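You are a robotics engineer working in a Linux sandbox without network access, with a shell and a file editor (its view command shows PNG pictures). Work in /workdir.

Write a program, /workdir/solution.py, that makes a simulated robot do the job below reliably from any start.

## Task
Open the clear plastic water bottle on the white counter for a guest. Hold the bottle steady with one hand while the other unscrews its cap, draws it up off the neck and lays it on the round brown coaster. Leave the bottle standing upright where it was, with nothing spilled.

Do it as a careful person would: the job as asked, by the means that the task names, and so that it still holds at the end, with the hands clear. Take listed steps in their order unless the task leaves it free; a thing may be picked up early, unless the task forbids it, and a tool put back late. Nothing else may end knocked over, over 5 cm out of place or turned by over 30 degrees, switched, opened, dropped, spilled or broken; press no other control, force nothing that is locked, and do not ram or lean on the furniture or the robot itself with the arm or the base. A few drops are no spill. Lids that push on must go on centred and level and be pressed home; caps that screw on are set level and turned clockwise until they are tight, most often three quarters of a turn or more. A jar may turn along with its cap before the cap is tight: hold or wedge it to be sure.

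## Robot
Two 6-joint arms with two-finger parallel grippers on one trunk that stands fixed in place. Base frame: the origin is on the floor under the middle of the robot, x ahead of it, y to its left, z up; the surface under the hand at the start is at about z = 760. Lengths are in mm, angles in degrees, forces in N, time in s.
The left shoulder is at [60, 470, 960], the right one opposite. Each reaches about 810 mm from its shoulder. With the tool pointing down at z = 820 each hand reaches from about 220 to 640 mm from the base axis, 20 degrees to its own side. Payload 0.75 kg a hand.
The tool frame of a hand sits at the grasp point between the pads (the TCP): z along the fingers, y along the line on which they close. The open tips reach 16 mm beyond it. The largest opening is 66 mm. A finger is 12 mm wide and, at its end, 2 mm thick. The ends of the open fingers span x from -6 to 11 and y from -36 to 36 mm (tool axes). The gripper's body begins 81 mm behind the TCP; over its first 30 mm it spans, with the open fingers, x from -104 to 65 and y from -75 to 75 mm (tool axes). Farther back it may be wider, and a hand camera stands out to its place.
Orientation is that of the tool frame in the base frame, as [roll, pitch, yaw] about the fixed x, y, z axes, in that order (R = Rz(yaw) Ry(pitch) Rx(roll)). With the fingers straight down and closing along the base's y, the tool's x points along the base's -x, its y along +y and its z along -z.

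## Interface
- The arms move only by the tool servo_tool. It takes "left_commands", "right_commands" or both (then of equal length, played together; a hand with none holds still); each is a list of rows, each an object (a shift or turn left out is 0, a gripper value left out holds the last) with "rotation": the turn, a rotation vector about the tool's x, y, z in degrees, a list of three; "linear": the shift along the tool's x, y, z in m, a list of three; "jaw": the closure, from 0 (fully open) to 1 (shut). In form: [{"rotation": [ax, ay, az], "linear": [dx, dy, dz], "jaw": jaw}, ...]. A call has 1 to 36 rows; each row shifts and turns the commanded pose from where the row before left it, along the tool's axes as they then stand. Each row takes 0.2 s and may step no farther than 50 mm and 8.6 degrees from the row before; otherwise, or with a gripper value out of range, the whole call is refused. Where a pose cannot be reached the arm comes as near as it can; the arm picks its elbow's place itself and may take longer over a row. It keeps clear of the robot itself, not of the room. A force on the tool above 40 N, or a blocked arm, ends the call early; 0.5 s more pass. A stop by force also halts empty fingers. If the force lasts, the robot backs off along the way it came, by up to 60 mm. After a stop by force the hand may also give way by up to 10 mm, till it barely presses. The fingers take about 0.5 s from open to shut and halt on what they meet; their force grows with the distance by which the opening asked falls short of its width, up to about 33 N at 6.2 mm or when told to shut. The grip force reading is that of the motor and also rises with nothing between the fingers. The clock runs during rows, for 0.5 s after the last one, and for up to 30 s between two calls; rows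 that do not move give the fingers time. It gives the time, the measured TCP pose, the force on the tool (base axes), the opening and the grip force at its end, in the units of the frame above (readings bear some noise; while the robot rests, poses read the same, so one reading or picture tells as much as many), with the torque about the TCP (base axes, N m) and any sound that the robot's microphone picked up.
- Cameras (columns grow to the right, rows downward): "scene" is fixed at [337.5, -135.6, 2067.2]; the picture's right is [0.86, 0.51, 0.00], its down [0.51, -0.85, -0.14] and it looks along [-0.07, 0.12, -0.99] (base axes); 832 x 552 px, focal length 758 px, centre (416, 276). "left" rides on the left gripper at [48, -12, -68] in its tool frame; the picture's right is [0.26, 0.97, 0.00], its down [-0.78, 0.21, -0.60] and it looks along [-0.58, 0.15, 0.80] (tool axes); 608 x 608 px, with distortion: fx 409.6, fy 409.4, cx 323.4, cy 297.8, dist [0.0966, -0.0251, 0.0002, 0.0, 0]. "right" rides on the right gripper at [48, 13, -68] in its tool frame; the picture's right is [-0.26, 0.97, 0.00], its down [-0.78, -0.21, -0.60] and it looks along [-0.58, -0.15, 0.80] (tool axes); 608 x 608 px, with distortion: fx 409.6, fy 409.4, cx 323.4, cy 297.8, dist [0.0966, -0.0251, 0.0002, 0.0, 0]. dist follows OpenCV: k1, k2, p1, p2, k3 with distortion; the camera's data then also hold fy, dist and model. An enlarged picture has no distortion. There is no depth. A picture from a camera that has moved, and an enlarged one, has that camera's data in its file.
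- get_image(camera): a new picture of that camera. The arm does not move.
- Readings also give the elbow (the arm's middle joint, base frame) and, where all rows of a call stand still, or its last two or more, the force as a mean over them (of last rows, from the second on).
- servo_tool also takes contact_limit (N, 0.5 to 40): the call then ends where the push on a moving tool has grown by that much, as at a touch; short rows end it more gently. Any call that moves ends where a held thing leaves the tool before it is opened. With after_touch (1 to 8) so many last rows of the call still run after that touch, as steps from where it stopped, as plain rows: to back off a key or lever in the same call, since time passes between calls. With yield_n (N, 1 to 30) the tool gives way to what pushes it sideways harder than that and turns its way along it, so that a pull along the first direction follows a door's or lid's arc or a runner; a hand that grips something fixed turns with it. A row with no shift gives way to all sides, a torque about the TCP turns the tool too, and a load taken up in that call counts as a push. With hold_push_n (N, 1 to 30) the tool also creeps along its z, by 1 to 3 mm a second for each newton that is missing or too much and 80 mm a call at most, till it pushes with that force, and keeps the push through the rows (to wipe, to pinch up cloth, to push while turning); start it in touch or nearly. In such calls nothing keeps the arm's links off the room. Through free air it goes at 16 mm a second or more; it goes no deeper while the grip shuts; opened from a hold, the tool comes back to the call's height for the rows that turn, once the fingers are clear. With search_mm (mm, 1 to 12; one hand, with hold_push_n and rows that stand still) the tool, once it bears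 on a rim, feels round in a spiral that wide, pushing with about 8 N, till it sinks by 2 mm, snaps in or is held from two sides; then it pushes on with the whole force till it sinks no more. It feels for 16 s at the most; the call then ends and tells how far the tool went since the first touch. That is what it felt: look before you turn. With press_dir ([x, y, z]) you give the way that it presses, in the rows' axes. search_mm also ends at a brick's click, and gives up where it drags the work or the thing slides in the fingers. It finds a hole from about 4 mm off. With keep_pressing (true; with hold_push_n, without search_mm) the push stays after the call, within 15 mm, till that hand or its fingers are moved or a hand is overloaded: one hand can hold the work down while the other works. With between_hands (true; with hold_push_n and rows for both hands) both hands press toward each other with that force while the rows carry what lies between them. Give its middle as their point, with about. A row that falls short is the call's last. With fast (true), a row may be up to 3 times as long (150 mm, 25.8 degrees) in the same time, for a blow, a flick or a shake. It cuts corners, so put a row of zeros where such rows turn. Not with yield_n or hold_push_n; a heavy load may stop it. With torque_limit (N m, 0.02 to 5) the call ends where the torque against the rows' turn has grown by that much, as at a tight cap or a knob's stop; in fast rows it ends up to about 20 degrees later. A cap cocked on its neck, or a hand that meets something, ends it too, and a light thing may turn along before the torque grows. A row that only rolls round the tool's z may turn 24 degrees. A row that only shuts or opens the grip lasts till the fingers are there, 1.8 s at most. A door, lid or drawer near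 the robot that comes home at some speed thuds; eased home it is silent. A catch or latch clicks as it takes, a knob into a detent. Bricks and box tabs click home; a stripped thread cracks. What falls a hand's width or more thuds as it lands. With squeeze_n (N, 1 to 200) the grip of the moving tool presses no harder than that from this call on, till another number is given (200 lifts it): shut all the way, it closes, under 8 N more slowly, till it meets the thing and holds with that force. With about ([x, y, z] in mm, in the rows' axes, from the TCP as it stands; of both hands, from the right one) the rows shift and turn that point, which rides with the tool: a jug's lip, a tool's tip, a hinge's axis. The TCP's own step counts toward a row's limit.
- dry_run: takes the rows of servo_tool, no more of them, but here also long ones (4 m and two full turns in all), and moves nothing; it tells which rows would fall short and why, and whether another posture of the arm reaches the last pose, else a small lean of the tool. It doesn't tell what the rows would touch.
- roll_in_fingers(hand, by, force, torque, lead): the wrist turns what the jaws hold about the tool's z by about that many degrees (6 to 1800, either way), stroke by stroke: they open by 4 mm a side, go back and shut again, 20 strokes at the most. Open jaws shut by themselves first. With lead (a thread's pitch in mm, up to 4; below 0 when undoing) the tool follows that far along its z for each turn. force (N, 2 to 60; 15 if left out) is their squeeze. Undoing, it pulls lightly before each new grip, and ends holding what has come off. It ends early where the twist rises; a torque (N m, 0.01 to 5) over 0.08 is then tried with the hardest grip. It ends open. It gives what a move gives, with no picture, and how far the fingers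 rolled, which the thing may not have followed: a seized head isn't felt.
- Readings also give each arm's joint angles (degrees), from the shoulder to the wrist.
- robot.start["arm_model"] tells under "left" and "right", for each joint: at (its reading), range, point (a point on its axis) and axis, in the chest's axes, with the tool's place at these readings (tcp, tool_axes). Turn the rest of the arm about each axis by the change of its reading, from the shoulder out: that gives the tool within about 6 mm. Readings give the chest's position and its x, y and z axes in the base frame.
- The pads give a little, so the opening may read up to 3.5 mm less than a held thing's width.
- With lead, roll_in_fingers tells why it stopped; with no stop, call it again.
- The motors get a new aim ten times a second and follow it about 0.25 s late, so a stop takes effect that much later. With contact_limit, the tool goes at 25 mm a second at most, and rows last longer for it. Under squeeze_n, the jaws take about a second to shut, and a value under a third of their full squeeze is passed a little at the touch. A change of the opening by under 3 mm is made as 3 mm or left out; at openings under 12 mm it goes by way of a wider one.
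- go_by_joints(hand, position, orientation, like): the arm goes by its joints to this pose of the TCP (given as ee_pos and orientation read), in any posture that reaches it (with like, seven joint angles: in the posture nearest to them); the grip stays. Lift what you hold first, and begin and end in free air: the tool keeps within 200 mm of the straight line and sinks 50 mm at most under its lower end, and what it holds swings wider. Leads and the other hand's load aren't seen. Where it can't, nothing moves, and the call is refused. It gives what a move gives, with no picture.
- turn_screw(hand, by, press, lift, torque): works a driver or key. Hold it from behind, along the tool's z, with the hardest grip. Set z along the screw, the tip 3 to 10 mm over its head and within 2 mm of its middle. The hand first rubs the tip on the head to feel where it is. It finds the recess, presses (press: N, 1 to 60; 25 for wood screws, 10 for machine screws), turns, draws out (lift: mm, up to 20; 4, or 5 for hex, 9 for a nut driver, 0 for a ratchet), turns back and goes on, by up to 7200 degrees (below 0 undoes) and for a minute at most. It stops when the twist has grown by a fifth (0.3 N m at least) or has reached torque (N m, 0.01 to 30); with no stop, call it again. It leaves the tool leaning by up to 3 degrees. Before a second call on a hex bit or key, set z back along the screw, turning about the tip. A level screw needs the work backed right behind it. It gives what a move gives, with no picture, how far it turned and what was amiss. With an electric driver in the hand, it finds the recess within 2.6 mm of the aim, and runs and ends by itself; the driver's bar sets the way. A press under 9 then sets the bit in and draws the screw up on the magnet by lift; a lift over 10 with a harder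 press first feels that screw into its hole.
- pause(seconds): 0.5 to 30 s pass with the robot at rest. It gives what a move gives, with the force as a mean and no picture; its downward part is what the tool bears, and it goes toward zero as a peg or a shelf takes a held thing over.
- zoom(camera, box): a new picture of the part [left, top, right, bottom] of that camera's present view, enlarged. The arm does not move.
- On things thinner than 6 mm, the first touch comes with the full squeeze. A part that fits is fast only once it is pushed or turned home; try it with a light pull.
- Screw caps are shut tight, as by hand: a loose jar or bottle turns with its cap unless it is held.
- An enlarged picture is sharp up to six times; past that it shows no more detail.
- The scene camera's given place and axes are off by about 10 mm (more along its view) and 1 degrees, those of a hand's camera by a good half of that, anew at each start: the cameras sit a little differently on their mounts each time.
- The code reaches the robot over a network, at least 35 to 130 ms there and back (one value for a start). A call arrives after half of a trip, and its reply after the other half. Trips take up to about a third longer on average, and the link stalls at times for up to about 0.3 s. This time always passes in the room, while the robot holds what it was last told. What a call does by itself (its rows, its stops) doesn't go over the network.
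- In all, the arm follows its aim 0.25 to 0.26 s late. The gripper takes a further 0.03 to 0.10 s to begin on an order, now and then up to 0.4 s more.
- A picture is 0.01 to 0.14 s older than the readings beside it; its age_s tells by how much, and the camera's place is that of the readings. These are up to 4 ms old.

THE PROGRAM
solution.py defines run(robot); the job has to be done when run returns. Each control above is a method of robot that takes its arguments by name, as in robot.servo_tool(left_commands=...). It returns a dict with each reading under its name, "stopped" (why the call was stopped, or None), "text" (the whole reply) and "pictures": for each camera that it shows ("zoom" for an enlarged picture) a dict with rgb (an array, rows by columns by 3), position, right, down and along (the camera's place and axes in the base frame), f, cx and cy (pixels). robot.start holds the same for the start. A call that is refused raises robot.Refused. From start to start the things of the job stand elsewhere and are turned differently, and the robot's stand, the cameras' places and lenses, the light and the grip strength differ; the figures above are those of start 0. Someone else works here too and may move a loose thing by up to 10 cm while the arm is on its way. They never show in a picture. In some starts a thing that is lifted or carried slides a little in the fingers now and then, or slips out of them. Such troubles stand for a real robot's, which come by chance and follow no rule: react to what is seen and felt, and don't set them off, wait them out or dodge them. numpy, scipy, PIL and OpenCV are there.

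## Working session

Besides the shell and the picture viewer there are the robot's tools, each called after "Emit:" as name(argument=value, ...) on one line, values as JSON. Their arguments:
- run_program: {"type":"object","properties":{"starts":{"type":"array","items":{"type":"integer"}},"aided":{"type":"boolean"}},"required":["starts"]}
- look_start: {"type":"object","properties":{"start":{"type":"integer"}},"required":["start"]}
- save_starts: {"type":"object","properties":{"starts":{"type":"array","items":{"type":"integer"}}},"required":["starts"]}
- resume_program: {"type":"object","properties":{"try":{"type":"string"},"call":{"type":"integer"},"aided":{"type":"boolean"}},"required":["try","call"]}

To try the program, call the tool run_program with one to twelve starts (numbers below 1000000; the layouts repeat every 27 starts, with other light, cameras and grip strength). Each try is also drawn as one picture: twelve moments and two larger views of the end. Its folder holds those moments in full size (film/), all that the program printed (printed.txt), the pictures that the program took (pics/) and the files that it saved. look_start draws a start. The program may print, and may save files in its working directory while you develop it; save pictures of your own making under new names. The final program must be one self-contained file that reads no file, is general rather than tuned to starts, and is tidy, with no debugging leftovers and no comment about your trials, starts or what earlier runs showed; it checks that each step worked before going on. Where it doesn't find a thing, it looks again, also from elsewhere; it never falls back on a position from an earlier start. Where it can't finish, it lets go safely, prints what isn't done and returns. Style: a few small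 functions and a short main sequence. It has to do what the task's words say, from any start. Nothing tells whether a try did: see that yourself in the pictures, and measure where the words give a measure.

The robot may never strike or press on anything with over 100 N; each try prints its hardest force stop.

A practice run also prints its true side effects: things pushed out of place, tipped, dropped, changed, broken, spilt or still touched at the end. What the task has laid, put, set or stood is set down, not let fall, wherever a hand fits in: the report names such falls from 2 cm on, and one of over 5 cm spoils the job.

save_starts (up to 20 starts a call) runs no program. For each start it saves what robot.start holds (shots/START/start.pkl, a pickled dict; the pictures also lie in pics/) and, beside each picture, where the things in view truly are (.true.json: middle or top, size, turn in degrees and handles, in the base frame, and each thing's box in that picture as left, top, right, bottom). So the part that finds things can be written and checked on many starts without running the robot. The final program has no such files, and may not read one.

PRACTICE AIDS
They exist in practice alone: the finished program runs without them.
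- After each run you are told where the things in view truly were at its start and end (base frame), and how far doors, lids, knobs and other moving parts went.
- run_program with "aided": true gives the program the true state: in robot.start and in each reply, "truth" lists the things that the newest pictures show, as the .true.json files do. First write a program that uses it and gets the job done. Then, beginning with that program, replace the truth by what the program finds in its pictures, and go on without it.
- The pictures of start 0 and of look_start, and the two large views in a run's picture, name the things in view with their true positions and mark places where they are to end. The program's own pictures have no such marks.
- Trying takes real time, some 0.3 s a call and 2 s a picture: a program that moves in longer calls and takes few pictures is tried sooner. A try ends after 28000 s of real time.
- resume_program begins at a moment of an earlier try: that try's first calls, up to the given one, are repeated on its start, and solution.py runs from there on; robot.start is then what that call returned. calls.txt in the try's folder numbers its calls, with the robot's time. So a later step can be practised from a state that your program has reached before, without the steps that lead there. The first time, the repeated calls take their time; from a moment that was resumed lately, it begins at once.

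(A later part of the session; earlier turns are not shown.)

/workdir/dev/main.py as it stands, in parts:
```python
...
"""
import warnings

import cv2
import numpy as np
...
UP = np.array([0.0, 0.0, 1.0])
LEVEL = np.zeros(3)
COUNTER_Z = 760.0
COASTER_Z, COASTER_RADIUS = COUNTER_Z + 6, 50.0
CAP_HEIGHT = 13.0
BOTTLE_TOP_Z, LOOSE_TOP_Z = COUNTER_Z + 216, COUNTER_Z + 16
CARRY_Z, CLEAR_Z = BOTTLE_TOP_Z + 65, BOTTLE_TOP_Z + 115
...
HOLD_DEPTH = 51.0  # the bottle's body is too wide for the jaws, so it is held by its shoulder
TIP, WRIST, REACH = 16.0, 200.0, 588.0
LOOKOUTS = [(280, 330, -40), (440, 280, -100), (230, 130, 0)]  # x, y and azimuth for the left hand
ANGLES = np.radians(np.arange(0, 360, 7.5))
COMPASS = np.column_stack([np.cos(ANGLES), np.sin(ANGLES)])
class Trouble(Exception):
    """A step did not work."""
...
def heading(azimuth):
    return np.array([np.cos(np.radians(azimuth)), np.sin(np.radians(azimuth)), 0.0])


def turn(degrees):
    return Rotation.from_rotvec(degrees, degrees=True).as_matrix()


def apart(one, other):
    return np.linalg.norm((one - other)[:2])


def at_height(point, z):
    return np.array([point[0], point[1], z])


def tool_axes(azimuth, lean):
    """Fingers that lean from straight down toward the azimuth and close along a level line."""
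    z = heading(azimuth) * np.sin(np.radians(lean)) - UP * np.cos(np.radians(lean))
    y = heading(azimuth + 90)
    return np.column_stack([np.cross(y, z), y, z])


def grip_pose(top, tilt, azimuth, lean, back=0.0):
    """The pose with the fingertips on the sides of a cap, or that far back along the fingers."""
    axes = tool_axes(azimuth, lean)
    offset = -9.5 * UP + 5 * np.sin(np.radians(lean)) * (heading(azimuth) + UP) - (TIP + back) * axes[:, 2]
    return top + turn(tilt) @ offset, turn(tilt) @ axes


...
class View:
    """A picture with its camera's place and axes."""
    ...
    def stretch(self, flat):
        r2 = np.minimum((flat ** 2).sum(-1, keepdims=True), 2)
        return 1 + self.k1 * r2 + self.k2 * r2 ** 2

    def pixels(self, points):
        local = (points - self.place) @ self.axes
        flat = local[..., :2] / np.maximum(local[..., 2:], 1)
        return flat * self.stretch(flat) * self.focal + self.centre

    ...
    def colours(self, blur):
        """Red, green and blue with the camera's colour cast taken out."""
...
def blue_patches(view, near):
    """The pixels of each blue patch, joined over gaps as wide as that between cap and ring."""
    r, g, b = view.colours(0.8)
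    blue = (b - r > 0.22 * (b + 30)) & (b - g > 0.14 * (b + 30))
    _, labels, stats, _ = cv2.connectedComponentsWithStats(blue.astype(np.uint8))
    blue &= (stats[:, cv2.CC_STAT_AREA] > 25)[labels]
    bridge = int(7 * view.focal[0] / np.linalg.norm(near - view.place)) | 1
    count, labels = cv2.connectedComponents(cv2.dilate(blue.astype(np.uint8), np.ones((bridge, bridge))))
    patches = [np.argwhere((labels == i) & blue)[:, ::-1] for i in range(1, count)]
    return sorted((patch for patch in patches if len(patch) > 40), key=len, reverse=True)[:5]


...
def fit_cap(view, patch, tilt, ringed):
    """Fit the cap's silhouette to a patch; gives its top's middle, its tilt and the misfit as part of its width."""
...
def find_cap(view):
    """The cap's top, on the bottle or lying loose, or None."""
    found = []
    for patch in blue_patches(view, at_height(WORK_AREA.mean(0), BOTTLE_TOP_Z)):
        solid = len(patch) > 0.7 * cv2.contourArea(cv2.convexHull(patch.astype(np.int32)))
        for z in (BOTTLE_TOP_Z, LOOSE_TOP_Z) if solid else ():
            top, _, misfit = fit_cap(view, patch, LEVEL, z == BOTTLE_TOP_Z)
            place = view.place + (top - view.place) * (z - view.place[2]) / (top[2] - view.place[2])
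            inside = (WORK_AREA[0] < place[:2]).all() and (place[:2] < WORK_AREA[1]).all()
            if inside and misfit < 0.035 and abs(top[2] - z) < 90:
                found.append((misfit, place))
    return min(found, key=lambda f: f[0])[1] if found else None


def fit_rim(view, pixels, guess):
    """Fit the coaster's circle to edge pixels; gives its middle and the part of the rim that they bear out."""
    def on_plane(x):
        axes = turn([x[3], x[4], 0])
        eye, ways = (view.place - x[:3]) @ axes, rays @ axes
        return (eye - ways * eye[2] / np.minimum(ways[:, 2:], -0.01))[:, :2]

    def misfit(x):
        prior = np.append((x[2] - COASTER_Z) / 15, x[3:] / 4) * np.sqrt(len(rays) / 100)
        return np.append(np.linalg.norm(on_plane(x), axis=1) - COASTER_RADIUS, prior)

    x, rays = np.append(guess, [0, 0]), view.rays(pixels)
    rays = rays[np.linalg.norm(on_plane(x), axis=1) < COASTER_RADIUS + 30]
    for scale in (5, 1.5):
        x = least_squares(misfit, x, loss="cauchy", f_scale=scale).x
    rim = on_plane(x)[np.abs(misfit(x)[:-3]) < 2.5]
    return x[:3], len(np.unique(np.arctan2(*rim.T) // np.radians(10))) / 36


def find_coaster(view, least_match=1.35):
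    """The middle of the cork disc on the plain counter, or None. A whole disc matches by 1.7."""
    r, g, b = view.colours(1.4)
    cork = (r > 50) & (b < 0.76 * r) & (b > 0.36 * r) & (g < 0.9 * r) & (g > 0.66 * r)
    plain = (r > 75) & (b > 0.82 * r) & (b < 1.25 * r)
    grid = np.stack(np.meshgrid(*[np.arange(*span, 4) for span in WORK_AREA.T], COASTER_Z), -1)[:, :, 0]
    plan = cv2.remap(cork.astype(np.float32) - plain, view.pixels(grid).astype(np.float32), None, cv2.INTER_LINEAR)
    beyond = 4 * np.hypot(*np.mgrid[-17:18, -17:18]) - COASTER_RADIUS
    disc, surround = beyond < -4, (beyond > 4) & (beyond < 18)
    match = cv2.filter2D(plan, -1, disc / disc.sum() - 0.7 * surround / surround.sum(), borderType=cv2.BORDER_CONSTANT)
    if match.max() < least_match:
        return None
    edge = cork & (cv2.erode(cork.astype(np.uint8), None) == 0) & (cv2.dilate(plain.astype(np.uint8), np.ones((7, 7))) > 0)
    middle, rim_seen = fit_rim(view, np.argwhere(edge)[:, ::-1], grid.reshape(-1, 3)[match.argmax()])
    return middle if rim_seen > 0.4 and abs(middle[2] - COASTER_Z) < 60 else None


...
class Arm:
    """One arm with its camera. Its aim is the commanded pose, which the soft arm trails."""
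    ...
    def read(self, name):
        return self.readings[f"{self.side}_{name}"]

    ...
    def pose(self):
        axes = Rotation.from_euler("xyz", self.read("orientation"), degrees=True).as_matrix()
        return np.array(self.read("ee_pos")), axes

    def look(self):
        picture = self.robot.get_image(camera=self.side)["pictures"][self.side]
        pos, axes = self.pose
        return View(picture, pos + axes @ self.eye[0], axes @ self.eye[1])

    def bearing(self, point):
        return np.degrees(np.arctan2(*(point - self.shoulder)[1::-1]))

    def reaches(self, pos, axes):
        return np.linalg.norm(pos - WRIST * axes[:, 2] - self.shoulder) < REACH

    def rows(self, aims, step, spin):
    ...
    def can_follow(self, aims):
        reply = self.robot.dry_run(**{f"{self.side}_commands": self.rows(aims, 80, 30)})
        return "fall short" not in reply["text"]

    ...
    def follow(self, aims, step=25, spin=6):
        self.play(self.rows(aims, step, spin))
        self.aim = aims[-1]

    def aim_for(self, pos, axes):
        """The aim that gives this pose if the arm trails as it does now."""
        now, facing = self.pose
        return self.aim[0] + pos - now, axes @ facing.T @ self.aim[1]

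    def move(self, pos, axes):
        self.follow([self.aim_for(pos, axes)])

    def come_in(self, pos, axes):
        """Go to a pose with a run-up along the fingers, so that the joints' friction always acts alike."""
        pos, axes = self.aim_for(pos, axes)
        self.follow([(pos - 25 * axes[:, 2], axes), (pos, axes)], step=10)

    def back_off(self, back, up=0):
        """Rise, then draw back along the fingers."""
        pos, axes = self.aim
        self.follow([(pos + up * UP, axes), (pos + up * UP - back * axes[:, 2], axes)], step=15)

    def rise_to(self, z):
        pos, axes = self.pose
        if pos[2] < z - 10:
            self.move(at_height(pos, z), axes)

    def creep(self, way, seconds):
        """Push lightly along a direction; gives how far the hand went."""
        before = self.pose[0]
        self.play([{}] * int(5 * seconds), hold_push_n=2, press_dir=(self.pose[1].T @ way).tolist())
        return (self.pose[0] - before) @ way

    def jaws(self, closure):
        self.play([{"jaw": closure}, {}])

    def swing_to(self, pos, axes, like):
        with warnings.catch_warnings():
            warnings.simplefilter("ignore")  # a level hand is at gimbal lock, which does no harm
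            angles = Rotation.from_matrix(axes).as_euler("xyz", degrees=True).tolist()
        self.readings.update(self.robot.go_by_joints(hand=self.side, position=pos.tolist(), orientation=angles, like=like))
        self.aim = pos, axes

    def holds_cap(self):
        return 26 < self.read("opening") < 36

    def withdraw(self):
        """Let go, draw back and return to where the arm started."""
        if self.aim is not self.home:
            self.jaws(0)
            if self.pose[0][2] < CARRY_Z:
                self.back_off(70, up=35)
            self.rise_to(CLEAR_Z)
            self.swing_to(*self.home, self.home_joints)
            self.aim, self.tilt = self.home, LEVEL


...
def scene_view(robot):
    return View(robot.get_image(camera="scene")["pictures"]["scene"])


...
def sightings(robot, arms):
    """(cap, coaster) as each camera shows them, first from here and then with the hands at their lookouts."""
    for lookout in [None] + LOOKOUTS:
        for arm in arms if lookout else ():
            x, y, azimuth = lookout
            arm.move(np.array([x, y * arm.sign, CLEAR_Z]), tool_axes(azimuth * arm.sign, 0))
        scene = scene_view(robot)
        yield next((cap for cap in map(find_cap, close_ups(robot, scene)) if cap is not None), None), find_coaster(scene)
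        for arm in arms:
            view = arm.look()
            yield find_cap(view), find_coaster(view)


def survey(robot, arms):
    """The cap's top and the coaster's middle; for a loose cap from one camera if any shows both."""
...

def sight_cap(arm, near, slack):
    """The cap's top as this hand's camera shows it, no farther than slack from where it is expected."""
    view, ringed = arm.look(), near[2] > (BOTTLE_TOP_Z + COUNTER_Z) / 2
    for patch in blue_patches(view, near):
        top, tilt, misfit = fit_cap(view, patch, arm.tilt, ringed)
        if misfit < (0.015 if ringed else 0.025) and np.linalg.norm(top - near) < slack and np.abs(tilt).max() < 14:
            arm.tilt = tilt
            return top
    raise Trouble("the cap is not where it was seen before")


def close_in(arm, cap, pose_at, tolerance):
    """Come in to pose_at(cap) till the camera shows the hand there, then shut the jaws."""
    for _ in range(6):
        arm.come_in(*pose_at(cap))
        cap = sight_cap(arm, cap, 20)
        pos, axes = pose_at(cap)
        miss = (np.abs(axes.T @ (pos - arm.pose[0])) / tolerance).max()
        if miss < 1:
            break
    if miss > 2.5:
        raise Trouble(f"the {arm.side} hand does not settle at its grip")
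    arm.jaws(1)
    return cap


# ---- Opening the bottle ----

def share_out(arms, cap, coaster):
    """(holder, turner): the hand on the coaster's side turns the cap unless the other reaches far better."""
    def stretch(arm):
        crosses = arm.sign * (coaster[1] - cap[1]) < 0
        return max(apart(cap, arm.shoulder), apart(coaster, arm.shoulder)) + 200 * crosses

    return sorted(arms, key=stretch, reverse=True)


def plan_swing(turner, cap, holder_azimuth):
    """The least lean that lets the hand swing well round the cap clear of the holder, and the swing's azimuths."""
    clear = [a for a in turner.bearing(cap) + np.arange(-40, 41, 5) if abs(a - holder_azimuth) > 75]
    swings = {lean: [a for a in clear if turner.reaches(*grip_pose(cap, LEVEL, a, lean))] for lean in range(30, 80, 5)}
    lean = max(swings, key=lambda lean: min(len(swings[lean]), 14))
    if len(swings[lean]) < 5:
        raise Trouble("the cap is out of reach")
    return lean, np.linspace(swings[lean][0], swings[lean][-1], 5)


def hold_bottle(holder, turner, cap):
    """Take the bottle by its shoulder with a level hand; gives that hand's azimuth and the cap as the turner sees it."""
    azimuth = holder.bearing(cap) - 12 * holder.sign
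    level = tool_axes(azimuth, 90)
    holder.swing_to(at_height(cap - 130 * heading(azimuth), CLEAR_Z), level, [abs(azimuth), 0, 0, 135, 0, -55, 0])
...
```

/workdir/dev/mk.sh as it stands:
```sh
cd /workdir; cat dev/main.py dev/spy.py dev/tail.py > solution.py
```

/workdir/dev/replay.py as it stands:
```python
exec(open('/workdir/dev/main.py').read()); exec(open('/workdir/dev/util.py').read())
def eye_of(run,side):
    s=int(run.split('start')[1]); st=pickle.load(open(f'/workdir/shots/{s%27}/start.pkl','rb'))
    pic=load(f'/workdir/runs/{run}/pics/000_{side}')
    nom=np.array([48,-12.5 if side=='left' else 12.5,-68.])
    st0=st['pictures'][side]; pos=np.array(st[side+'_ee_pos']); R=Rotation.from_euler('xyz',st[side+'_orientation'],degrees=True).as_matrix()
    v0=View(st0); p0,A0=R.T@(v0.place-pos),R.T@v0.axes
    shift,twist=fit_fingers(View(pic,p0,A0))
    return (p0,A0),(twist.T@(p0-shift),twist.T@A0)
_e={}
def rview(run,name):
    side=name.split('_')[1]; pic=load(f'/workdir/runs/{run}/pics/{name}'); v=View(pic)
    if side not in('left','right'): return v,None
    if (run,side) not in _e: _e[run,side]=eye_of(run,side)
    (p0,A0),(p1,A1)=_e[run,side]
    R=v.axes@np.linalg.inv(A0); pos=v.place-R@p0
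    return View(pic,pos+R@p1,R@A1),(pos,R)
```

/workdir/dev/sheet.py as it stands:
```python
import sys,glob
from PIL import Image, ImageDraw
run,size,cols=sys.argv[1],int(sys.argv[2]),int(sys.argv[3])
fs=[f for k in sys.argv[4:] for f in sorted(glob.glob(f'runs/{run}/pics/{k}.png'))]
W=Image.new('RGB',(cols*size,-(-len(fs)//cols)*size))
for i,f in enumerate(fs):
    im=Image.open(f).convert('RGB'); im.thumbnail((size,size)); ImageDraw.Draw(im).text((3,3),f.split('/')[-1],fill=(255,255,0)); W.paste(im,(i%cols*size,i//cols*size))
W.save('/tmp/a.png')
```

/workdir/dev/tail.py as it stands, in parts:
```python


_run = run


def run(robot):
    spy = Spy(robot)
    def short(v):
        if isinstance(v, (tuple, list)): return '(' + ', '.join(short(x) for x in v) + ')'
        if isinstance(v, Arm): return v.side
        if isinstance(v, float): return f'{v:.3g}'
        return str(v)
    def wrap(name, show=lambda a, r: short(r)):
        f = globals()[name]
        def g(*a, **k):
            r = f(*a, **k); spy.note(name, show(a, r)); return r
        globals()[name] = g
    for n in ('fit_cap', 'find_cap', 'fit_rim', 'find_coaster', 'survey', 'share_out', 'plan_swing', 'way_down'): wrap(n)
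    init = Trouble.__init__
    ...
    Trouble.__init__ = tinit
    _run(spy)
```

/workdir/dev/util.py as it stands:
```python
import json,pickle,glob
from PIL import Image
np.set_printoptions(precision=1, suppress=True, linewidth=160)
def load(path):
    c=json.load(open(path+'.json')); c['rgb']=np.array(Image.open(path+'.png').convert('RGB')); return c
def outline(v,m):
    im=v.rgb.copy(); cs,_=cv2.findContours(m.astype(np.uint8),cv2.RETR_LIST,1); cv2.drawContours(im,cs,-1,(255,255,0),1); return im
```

```bash
cd /workdir && cp dev/main.py dev/main_v1.py && cat > /tmp/edit.py <<'E'
s=open('/workdir/dev/main.py').read()
def rep(a,b):
    global s
    assert s.count(a)==1,(s.count(a),a)
    s=s.replace(a,b)
def between(a,b,new):
    global s
    i=s.index(a); j=s.index(b,i) if b else len(s)
    s=s[:i]+new+s[j:]
rep('import warnings\n','import warnings\nfrom contextlib import suppress\n')
rep('''TIP, WRIST, REACH = 16.0, 200.0, 588.0
''','''GRIP_DEPTH = 12.0  # how far the fingertips reach down the cap's side
TIP, WRIST = 16.0, 200.0  # from the TCP
REACH = 575.0  # from the shoulder to the wrist; a straighter arm no longer feels forces well
HAND = np.array([(x, y, z) for x in (-104, -20, 65) for y in (-75, 0, 75) for z in (-81, -160, -240, -320)])
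''')
rep('''    """The pose with the fingertips on the sides of a cap, or that far back along the fingers."""
    axes = tool_axes(azimuth, lean)
    offset = -9.5 * UP + 5 * np.sin(np.radians(lean)) * (heading(azimuth) + UP) - (TIP + back) * axes[:, 2]
''','''    """The pose with the fingertips on the sides of a cap, or that far back with the cap in the camera's view."""
    axes = tool_axes(azimuth, lean)
    tips = -GRIP_DEPTH * UP + 5 * np.sin(np.radians(lean)) * (heading(azimuth) + UP)
    offset = tips + axes @ [max(back - 30, 0) / 4, 0, -TIP - back]
''')
rep('''    """The pixels of each blue patch, joined over gaps as wide as that between cap and ring."""''',
    '''    """The pixels of each blue patch that is wholly in view, joined over gaps like that between cap and ring."""''')
rep('''    return sorted((patch for patch in patches if len(patch) > 40), key=len, reverse=True)[:5]
''','''    whole = [p for p in patches if len(p) > 40 and p.min() > 0 and (p.max(0) + 1 < blue.shape[::-1]).all()]
    return sorted(whole, key=len, reverse=True)[:5]


def trim(view, patch):
    """A patch without the greener blue of what may stand behind the cap."""
    r, g, b = view.colours(1.2)[:, patch[:, 1], patch[:, 0]]
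    hue = (g - r) / np.maximum(b - r, 1)
    kept = np.zeros(view.rgb.shape[:2], np.uint8)
    kept[patch[:, 1], patch[:, 0]] = hue < np.median(hue) + 0.06
    _, labels, stats, _ = cv2.connectedComponentsWithStats(cv2.morphologyEx(kept, cv2.MORPH_OPEN, None))
    rest = np.argwhere((labels > 0) & (stats[:, cv2.CC_STAT_AREA] > len(patch) / 20)[labels])[:, ::-1]
    return rest if len(rest) > 40 else patch
''')
rep('found.append((misfit, place))','found.append((misfit, at_height(place, z)))')
rep('''        prior = np.append((x[2] - COASTER_Z) / 15, x[3:] / 4) * np.sqrt(len(rays) / 100)
        return np.append(np.linalg.norm(on_plane(x), axis=1) - COASTER_RADIUS, prior)
''','''        prior = np.append((x[2] - COASTER_Z) / 15, x[3:] / 4) * np.sqrt(len(rays) / 100)
        nearness = (view.place[2] - COASTER_Z) / max(view.place[2] - x[2], 1)
        return np.append((np.linalg.norm(on_plane(x), axis=1) - COASTER_RADIUS) * nearness, prior)
''')
rep('''    def reaches(self, pos, axes):
        return np.linalg.norm(pos - WRIST * axes[:, 2] - self.shoulder) < REACH
''','''    def stretch(self, pos, axes):
        return np.linalg.norm(pos - WRIST * axes[:, 2] - self.shoulder)
''')
rep('''    def move(self, pos, axes):
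        self.follow([self.aim_for(pos, axes)])
''','''    def move(self, *poses):
        self.follow([self.aim_for(*pose) for pose in poses])
''')
rep('''    def rise_to(self, z):
        pos, axes = self.pose
        if pos[2] < z - 10:
            self.move(at_height(pos, z), axes)
''','''    def raised(self, z):
        pos, axes = self.pose
        return at_height(pos, max(pos[2], z)), axes
''')
rep('self.rise_to(CLEAR_Z)','self.move(self.raised(CLEAR_Z))')
rep('arm.move(np.array([x, y * arm.sign, CLEAR_Z]), tool_axes(azimuth * arm.sign, 0))','arm.move((np.array([x, y * arm.sign, CLEAR_Z]), tool_axes(azimuth * arm.sign, 0)))')
between('def sight_cap','def close_in','''def sight_cap(arm, near, slack):
    """The cap's top as this hand's camera shows it, no farther than slack from where it is expected, or None."""
    view, ringed = arm.look(), near[2] > (BOTTLE_TOP_Z + COUNTER_Z) / 2
    for patch in blue_patches(view, near):
        fits = [fit_cap(view, pixels, arm.tilt, ringed) for pixels in (patch, trim(view, patch))]
        top, tilt, misfit = min(fits, key=lambda fit: fit[2])
        if misfit < (0.015 if ringed else 0.025) and np.linalg.norm(top - near) < slack and np.abs(tilt).max() < 14:
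            arm.tilt = tilt
            return top
    return None


def sight_from(arm, pose, near, slack):
    """Go to a pose and sight the cap; if it doesn't show, look again from beside that pose."""
    pos, axes = pose
    for aside in (0, 6, -6):
        arm.move((pos + aside * axes[:, 1], axes))
        top = sight_cap(arm, near, slack)
        if top is not None:
            return top
    raise Trouble("the cap is not where it was seen before")


''')
between('def close_in',None,'''def close_in(arm, cap, pose_at, tolerance):
    """Come in to pose_at(cap) till the camera shows the hand there, then shut the jaws."""
    for _ in range(7):
        arm.come_in(*pose_at(cap))
        seen, miss = sight_cap(arm, cap, 20), np.inf
        if seen is not None:
            cap = seen
            pos, axes = pose_at(cap)
            miss = (np.abs(axes.T @ (pos - arm.pose[0])) / tolerance).max()
        if miss < 1:
            break
    if miss > 2.5:
        raise Trouble(f"the {arm.side} hand does not settle at its grip")
    arm.jaws(1)
    return cap


# ---- Opening the bottle ----

def crosses(arm, bottle, coaster):
    return arm.sign * (coaster[1] - bottle[1]) < 0


def share_out(arms, cap, coaster):
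    """(holder, turner): the hand on the coaster's side turns the cap unless the cap or the coaster is too far for it."""
    def drawbacks(arm):
        return max(apart(cap, arm.shoulder), 750), apart(coaster, arm.shoulder) > 750, crosses(arm, cap, coaster)

    return sorted(arms, key=drawbacks, reverse=True)


def plan_swing(turner, cap, holder_azimuth):
    """The least lean that lets the hand swing well round the cap clear of the holder, and the swing's azimuths."""
    clear = [a for a in turner.bearing(cap) + np.arange(-40, 41, 5) if abs(a - holder_azimuth) > 75]
    swings = {lean: [a for a in clear if turner.stretch(*grip_pose(cap, LEVEL, a, lean)) < REACH]
              for lean in range(30, 80, 5)}
    lean = max(swings, key=lambda lean: min(len(swings[lean]), 14 if lean <= 40 else 9))
    if len(swings[lean]) < 5:
        raise Trouble("the cap is out of reach")
    return lean, np.linspace(swings[lean][0], swings[lean][-1], 5)


def hold_bottle(holder, turner, cap):
    """Take the bottle by its shoulder with a level hand; gives that hand's azimuth and the cap as the turner sees it."""
    azimuth = holder.bearing(cap) - 12 * holder.sign
    level = tool_axes(azimuth, 90)
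    holder.swing_to(at_height(cap - 130 * heading(azimuth), CLEAR_Z), level, [abs(azimuth), 0, 0, 135, 0, -55, 0])
    for slack in (170, 30):
        lean, swing = plan_swing(turner, cap, azimuth)
        pos, axes = grip_pose(at_height(cap, BOTTLE_TOP_Z), LEVEL, swing[2], lean, 130)
        cap = sight_from(turner, (at_height(pos, max(pos[2], CARRY_Z)), axes), cap, slack)
        holder.move((at_height(cap - 100 * heading(azimuth), CLEAR_Z), level))

    def pose_at(top, back=0):
        axes = turn(holder.tilt) @ level
        return top + HOLD_DEPTH * axes[:, 0] - back * axes[:, 2], axes

    top = sight_from(holder, (at_height(cap - 90 * heading(azimuth), BOTTLE_TOP_Z - 5), level), cap, 60)
    holder.come_in(*pose_at(top, 45))
    close_in(holder, sight_from(holder, pose_at(top, 40), top, 25), pose_at, [3, 1.5, 4])
    if not 36 < holder.read("opening") < 54:
        raise Trouble("the bottle is not in the hand")
    return azimuth, cap


def rehearse(turner, cap, lean, swing):
    """Swing the open hand round above the cap and note the aims that keep it on the cap's axis."""
    for back in (70, 28):
        cap = sight_from(turner, grip_pose(cap, turner.tilt, swing[0], lean, back), cap, 35)
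    first = cap, turner.tilt
    aims = [turner.aim_for(*grip_pose(cap, turner.tilt, swing[0], lean))]
    for before, azimuth in zip(swing, swing[1:]):
        old, new = (grip_pose(cap, turner.tilt, a, lean, 28) for a in (before, azimuth))
        turner.follow([(turner.aim[0] + new[0] - old[0], new[1] @ old[1].T @ turner.aim[1])])
        seen = sight_cap(turner, cap, 25)
        cap = cap if seen is None else seen
        aims.append(turner.aim_for(*grip_pose(cap, turner.tilt, azimuth, lean)))
    return first, [(pos - aims[0][0], axes @ aims[0][1].T) for pos, axes in aims[1:]]


def pull_off(turner, up):
    """Pull lightly: a cap on its thread hardly gives, and a free one is drawn up clear of the neck."""
    risen = 0
    with suppress(Trouble):
        risen = turner.creep(up, 3)
    if 6 < risen < 30:
        turner.creep(up, 1.5 if risen > 18 else 3)
    return risen > 6


def unscrew(turner, cap, lean, swing):
    """Turn the cap stroke by stroke till it comes off."""
    (cap, tilt), stroke = rehearse(turner, cap, lean, swing)
    for _ in range(int(800 / (swing[-1] - swing[0]))):
        turner.tilt = tilt
        turner.move(grip_pose(cap, tilt, swing[0], lean, 30))
        cap = close_in(turner, cap, lambda top: grip_pose(top, tilt, swing[0], lean), 1.8)
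        if turner.holds_cap():
            pos, axes = turner.aim
            turner.follow([(pos + shift, twist @ axes) for shift, twist in stroke], spin=4)
            if pull_off(turner, turn(tilt) @ UP):
                return
        turner.jaws(0)
        turner.back_off(25)
    raise Trouble("the cap does not come off")


def open_bottle(holder, turner, cap, coaster):
    """Gives the hand that has the cap, its lean and the bottle's top."""
    azimuth, bottle = hold_bottle(holder, turner, cap)
    lean, swing = plan_swing(turner, bottle, azimuth)
    unscrew(turner, bottle, lean, swing)
    if crosses(turner, bottle, coaster):
        turner.move(turner.raised(CARRY_Z))
        holder.withdraw()
    return turner, lean, bottle


# ---- Moving the cap ----

def path_to(arm, top, way):
    """Up over the bottle's height, across, and down to where the camera shows the spot."""
    pos, axes = grip_pose(top, LEVEL, *way, 120)
    return [arm.raised(CARRY_Z), (at_height(pos, CARRY_Z), axes), (pos, axes)]


def way_down(arm, top, bottle, best_lean):
    """(azimuth, lean) with which the hand gets to a cap on the counter clear of the bottle and the robot, or None."""
    for lean in (min(best_lean, 40), 30, 20, 45):
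        for side in (30, 15, 0, -15, -30, 50, -50, 70, -70):
            way = arm.bearing(top) + arm.sign * side, lean
            pos, axes = grip_pose(top - 10 * UP, LEVEL, *way)
            clear = min(apart(point, bottle) for point in pos + HAND @ axes.T) > 55
            if clear and arm.stretch(pos, axes) < REACH + 10 and arm.can_follow(path_to(arm, top, way) + [(pos, axes)]):
                return way
    return None


def hover(arm, top, way):
    path = path_to(arm, top, way)
    arm.move(*path[:2])
    arm.move(path[2])


def pick_up(arms, cap, coaster, bottle):
    """Take a loose cap off the counter; gives the hand that has it and its lean."""
    for arm in sorted(arms, key=lambda arm: apart(coaster, arm.shoulder)):
        way = way_down(arm, cap, bottle, 30)
        if way:
            hover(arm, cap, way)
            for back, slack in ((110, 70), (45, 30)):
                cap = sight_from(arm, grip_pose(cap, LEVEL, *way, back), cap, slack)
            close_in(arm, cap, lambda top: grip_pose(top + 1.5 * UP, LEVEL, *way), 2.0)
            if not arm.holds_cap():
                raise Trouble("the loose cap is not in the hand")
            arm.back_off(40)
            return arm, way[1]
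    raise Trouble("the loose cap is out of reach")


def set_down(arm, top, way):
    """Lower the cap till it bears on what is under it, and let go."""
    arm.move(grip_pose(top + 18 * UP, LEVEL, *way))
    if not any(arm.creep(-UP, seconds) < 2 for seconds in (2.4, 1, 1, 1, 1, 1, 1)):
        raise Trouble("nothing bears the cap")
    arm.jaws(0.35)
    arm.back_off(0, up=40)


def lay_cap(arm, lean, coaster, bottle):
    """Lay the cap on the coaster or, failing that, on the counter between where the coaster was and the bottle."""
    spots = np.linspace(at_height(coaster, LOOSE_TOP_Z), at_height(bottle, LOOSE_TOP_Z), 10)
    for _ in range(4):
        top = at_height(coaster, COASTER_Z + CAP_HEIGHT)
        way = way_down(arm, top, bottle, lean)
        if way is None:
            break
        hover(arm, top, way)
        seen = find_coaster(arm.look(), 0.9)
        if seen is not None and apart(seen, coaster) < 45:
            return set_down(arm, seen + CAP_HEIGHT * UP, way)
        if seen is None:
            seen = find_coaster(scene_view(arm.robot))
        coaster = coaster if seen is None else seen
    for spot in spots:
        way = apart(spot, coaster) > COASTER_RADIUS + 30 and way_down(arm, spot, bottle, lean)
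        if way:
            hover(arm, spot, way)
            return set_down(arm, spot, way)
    raise Trouble("there is no way down for the cap")


def withdraw(arms):
    for arm in sorted(arms, key=lambda arm: arm.pose[1][2, 2]):
        arm.withdraw()


def run(robot):
    readings = dict(robot.start)
    arms = [Arm(robot, side, readings) for side in ("left", "right")]
    hand, bottle, problem = None, None, "it was not seen there"
    for _ in range(9):
        try:
            if hand is None or not hand.holds_cap():
                hand = None
                withdraw(arms)
                cap, coaster = survey(robot, arms)
                if cap[2] == BOTTLE_TOP_Z or bottle is None:
                    bottle = at_height(cap, BOTTLE_TOP_Z)
                    hand, lean, bottle = open_bottle(*share_out(arms, bottle, coaster), bottle, coaster)
                elif apart(cap, coaster) > COASTER_RADIUS - 14:
                    hand, lean = pick_up(arms, cap, coaster, bottle)
                else:
                    print("Done: the bottle is open and its cap lies on the coaster.")
                    return
            lay_cap(hand, lean, coaster, bottle)
        except (Trouble, robot.Refused) as trouble:
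            problem = trouble
    with suppress(Trouble, robot.Refused):
        withdraw(arms)
    print(f"Not done: the cap is not on the coaster, as {problem}.")
''')
open('/workdir/dev/main.py','w').write(s)
E
python3 /tmp/edit.py && sh dev/mk.sh && python3 -c "import solution" && cat > /tmp/t.py <<'E'
exec(open('/workdir/dev/replay.py').read())
for n in ['013_start0/091_right','013_start0/089_right']:
    try:
        v,(pos,R)=rview(*n.split('/')); print(n,pos,find_coaster(v,0.9))
    except Exception as e: print(n,e)
T=pickle.load(open('dev/truth.pkl','rb'))
for k in range(40):
    v=View(pickle.load(open(f'shots/{k}/start.pkl','rb'))['pictures']['scene']); c=find_coaster(v)
    print(k,None if c is None else (c-T[k]['coaster']).round().tolist(),end='; ')
E
python3 /tmp/t.py
```

```text
013_start0/091_right [ 335.3 -174.7  855.4] None
013_start0/089_right [ 303.8 -175.5  906.2] [ 381.8 -159.3  770.2]
0 [-2.0, 11.0, -30.0]; 1 [1.0, 7.0, -19.0]; 2 [4.0, -0.0, -18.0]; 3 [-16.0, -9.0, -32.0]; 4 [13.0, 3.0, -11.0]; 5 [-20.0, -10.0, -7.0]; 6 [-2.0, -4.0, 1.0]; 7 [0.0, -12.0, -14.0]; 8 [19.0, -13.0, -10.0]; 9 [-5.0, -17.0, -22.0]; 10 [-27.0, 11.0, -38.0]; 11 [-16.0, 5.0, -45.0]; 12 [10.0, 16.0, -21.0]; 13 [13.0, -6.0, -17.0]; 14 [8.0, -13.0, -17.0]; 15 None; 16 [9.0, 4.0, -11.0]; 17 None; 18 [-14.0, 6.0, -23.0]; 19 [10.0, 10.0, -3.0]; 20 [10.0, -19.0, 8.0]; 21 [12.0, -6.0, -29.0]; 22 [21.0, 30.0, -21.0]; 23 [-20.0, 6.0, -7.0]; 24 [27.0, 9.0, -14.0]; 25 [27.0, -11.0, -12.0]; 26 [0.0, -8.0, 3.0]; 27 [-9.0, 30.0, -17.0]; 28 [-28.0, 24.0, -17.0]; 29 [5.0, -5.0, -2.0]; 30 [-8.0, 8.0, -34.0]; 31 None; 32 None; 33 [15.0, 20.0, -7.0]; 34 [-18.0, 21.0, -29.0]; 35 [-4.0, -4.0, -1.0]; 36 [22.0, 3.0, 1.0]; 37 None; 38 [-8.0, -10.0, -24.0]; 39 [-10.0, 8.0, -17.0]; 
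```

```bash
cd /workdir && sed -i 's/apart(seen, coaster) < 45:/apart(seen, coaster) < 60:/' dev/main.py && sh dev/mk.sh && python3 dev/sheet.py 013_start0 400 4 '089_*' '091_*' '07[5-9]_r*'
```

```text
(no output)
```

View /tmp/a.png

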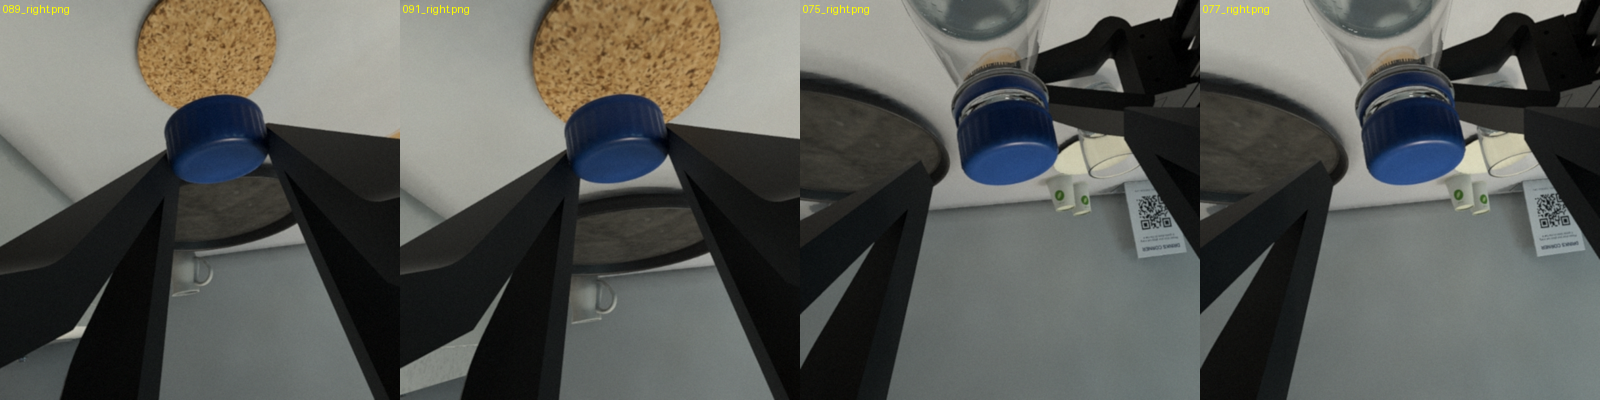

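```bash
cd /workdir && cat > /tmp/t.py <<'E'
exec(open('/workdir/dev/replay.py').read())
_f=fit_rim
def fit_rim(view,pixels,guess):
    r=_f(view,pixels,guess); print('  guess',guess,len(pixels),r)
    im=view.rgb.copy(); im[pixels[:,1],pixels[:,0]]=[255,0,0]
    for c,col in((guess,(0,0,255)),(r[0],(0,255,0))):
        for p in view.pixels(c+np.column_stack([50*COMPASS,0*ANGLES])): cv2.circle(im,tuple(p.astype(int).tolist()),2,col,-1)
    tiles.append(im[:300]); return r
tiles=[]
for n in ['013_start0/091_right','013_start0/089_right']:
    v,(pos,R)=rview(*n.split('/')); print(n,pos,v.place,find_coaster(v,0.5))
Image.fromarray(np.hstack(tiles)).save('/tmp/a.png')
E
python3 /tmp/t.py
```

```text
  guess [ 380. -156.  766.] 688 (array([ 218.9, -187.5,  892.7]), 0.027777777777777776)
013_start0/091_right [ 335.3 -174.7  855.4] [ 268.7 -183.7  892.8] None
  guess [ 388. -160.  766.] 570 (array([ 381.8, -159.3,  770.2]), 0.6388888888888888)
013_start0/089_right [ 303.8 -175.5  906.2] [ 236.3 -184.8  941.8] [ 381.8 -159.3  770.2]
```

View /tmp/a.png

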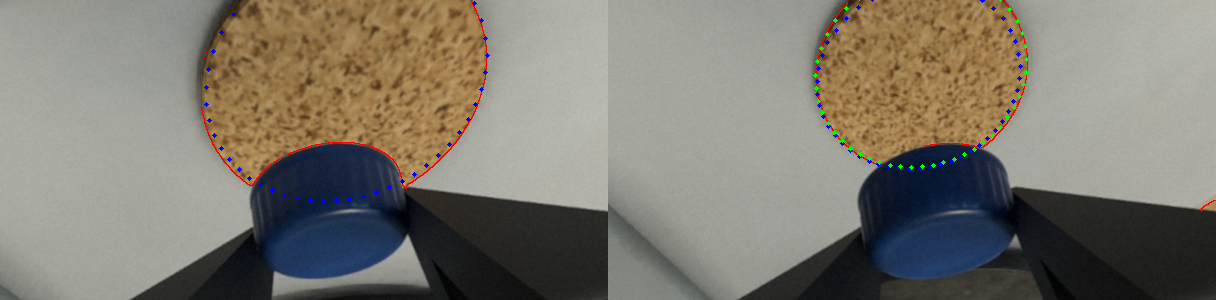

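```bash
cd /workdir && python3 - <<'E'
s=open('/workdir/dev/main.py').read()
def rep(a,b):
    global s
    assert s.count(a)==1,(s.count(a),a)
    s=s.replace(a,b)
rep('''        x = least_squares(misfit, x, loss="cauchy", f_scale=scale).x
''','''        x = least_squares(misfit, x, bounds=(start - leeway, start + leeway), loss="cauchy", f_scale=scale).x
''')
rep('''    x, rays = np.append(guess, [0, 0]), view.rays(pixels)
''','''    x = start = np.append(guess, [0, 0])
    rays, leeway = view.rays(pixels), np.array([60, 60, 45, 12, 12])
''')
rep("    return middle if rim_seen > 0.4 and abs(middle[2] - COASTER_Z) < 60 else None","    return middle if rim_seen > 0.35 else None")
rep("(view.place[2] - COASTER_Z) / max(view.place[2] - x[2], 1)","(view.place[2] - COASTER_Z) / (view.place[2] - x[2])")
open('/workdir/dev/main.py','w').write(s)
E
sh dev/mk.sh; python3 /tmp/t.py; cat > /tmp/t2.py <<'E'
exec(open('/workdir/dev/replay.py').read())
T=pickle.load(open('dev/truth.pkl','rb'))
for run in ['013_start0','013_start1','013_start2','013_start3','012_start15']:
    for f in sorted(glob.glob(f'runs/{run}/pics/*_right.png')):
        n=f.split('/')[-1][:-4]
        v,(pos,R)=rview(run,n)
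        if 825<pos[2]<930:
            c=find_coaster(v,0.9); print(run[4:],n[:3],int(pos[2]),None if c is None else (c-T[int(run.split('start')[1])]['coaster']).round().tolist(),end='; ')
E
python3 /tmp/t2.py
```

```text
  guess [ 380. -156.  766.] 688 (array([ 378.5, -157.6,  768.4]), 0.5555555555555556)
013_start0/091_right [ 335.3 -174.7  855.4] [ 268.7 -183.7  892.8] [ 378.5 -157.6  768.4]
  guess [ 388. -160.  766.] 570 (array([ 381.8, -159.3,  770.2]), 0.6388888888888888)
013_start0/089_right [ 303.8 -175.5  906.2] [ 236.3 -184.8  941.8] [ 381.8 -159.3  770.2]
start0 089 906 [8.0, 8.0, 7.0]; start0 091 855 [5.0, 9.0, 5.0]; start0 097 906 [7.0, 8.0, 7.0]; start0 100 855 [5.0, 9.0, 5.0]; start0 106 907 [8.0, 8.0, 7.0]; start0 109 853 [5.0, 9.0, 5.0]; start0 130 905 [9.0, 10.0, 10.0]; start0 145 901 [8.0, 8.0, 7.0]; start0 147 855 [5.0, 9.0, 5.0]; start0 153 906 [8.0, 8.0, 7.0]; start0 155 855 [6.0, 9.0, 5.0]; start0 167 904 [9.0, 10.0, 10.0]; start0 181 902 [8.0, 8.0, 8.0]; start0 183 855 [5.0, 9.0, 5.0]; start0 189 907 [8.0, 8.0, 7.0]; start0 191 855 [6.0, 9.0, 5.0]; start0 197 904 [8.0, 8.0, 7.0]; start0 199 857 [5.0, 9.0, 6.0]; start0 205 908 [8.0, 8.0, 7.0]; start0 207 854 [5.0, 9.0, 5.0]; start0 229 910 [7.0, 9.0, 7.0]; start0 240 911 [7.0, 8.0, 7.0]; start0 251 911 [7.0, 8.0, 7.0]; start0 262 911 [7.0, 8.0, 7.0]; start1 167 910 [-4.0, 8.0, 3.0]; start1 169 851 [-4.0, 7.0, 2.0]; start2 176 893 [-0.0, -13.0, 1.0]; start2 178 840 [3.0, -13.0, 3.0]; start3 092 904 [8.0, 11.0, 7.0]; start3 094 852 [6.0, 12.0, 5.0]; start15 087 907 [-5.0, 7.0, 1.0]; start15 089 849 [-3.0, 4.0, 1.0]; 
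```

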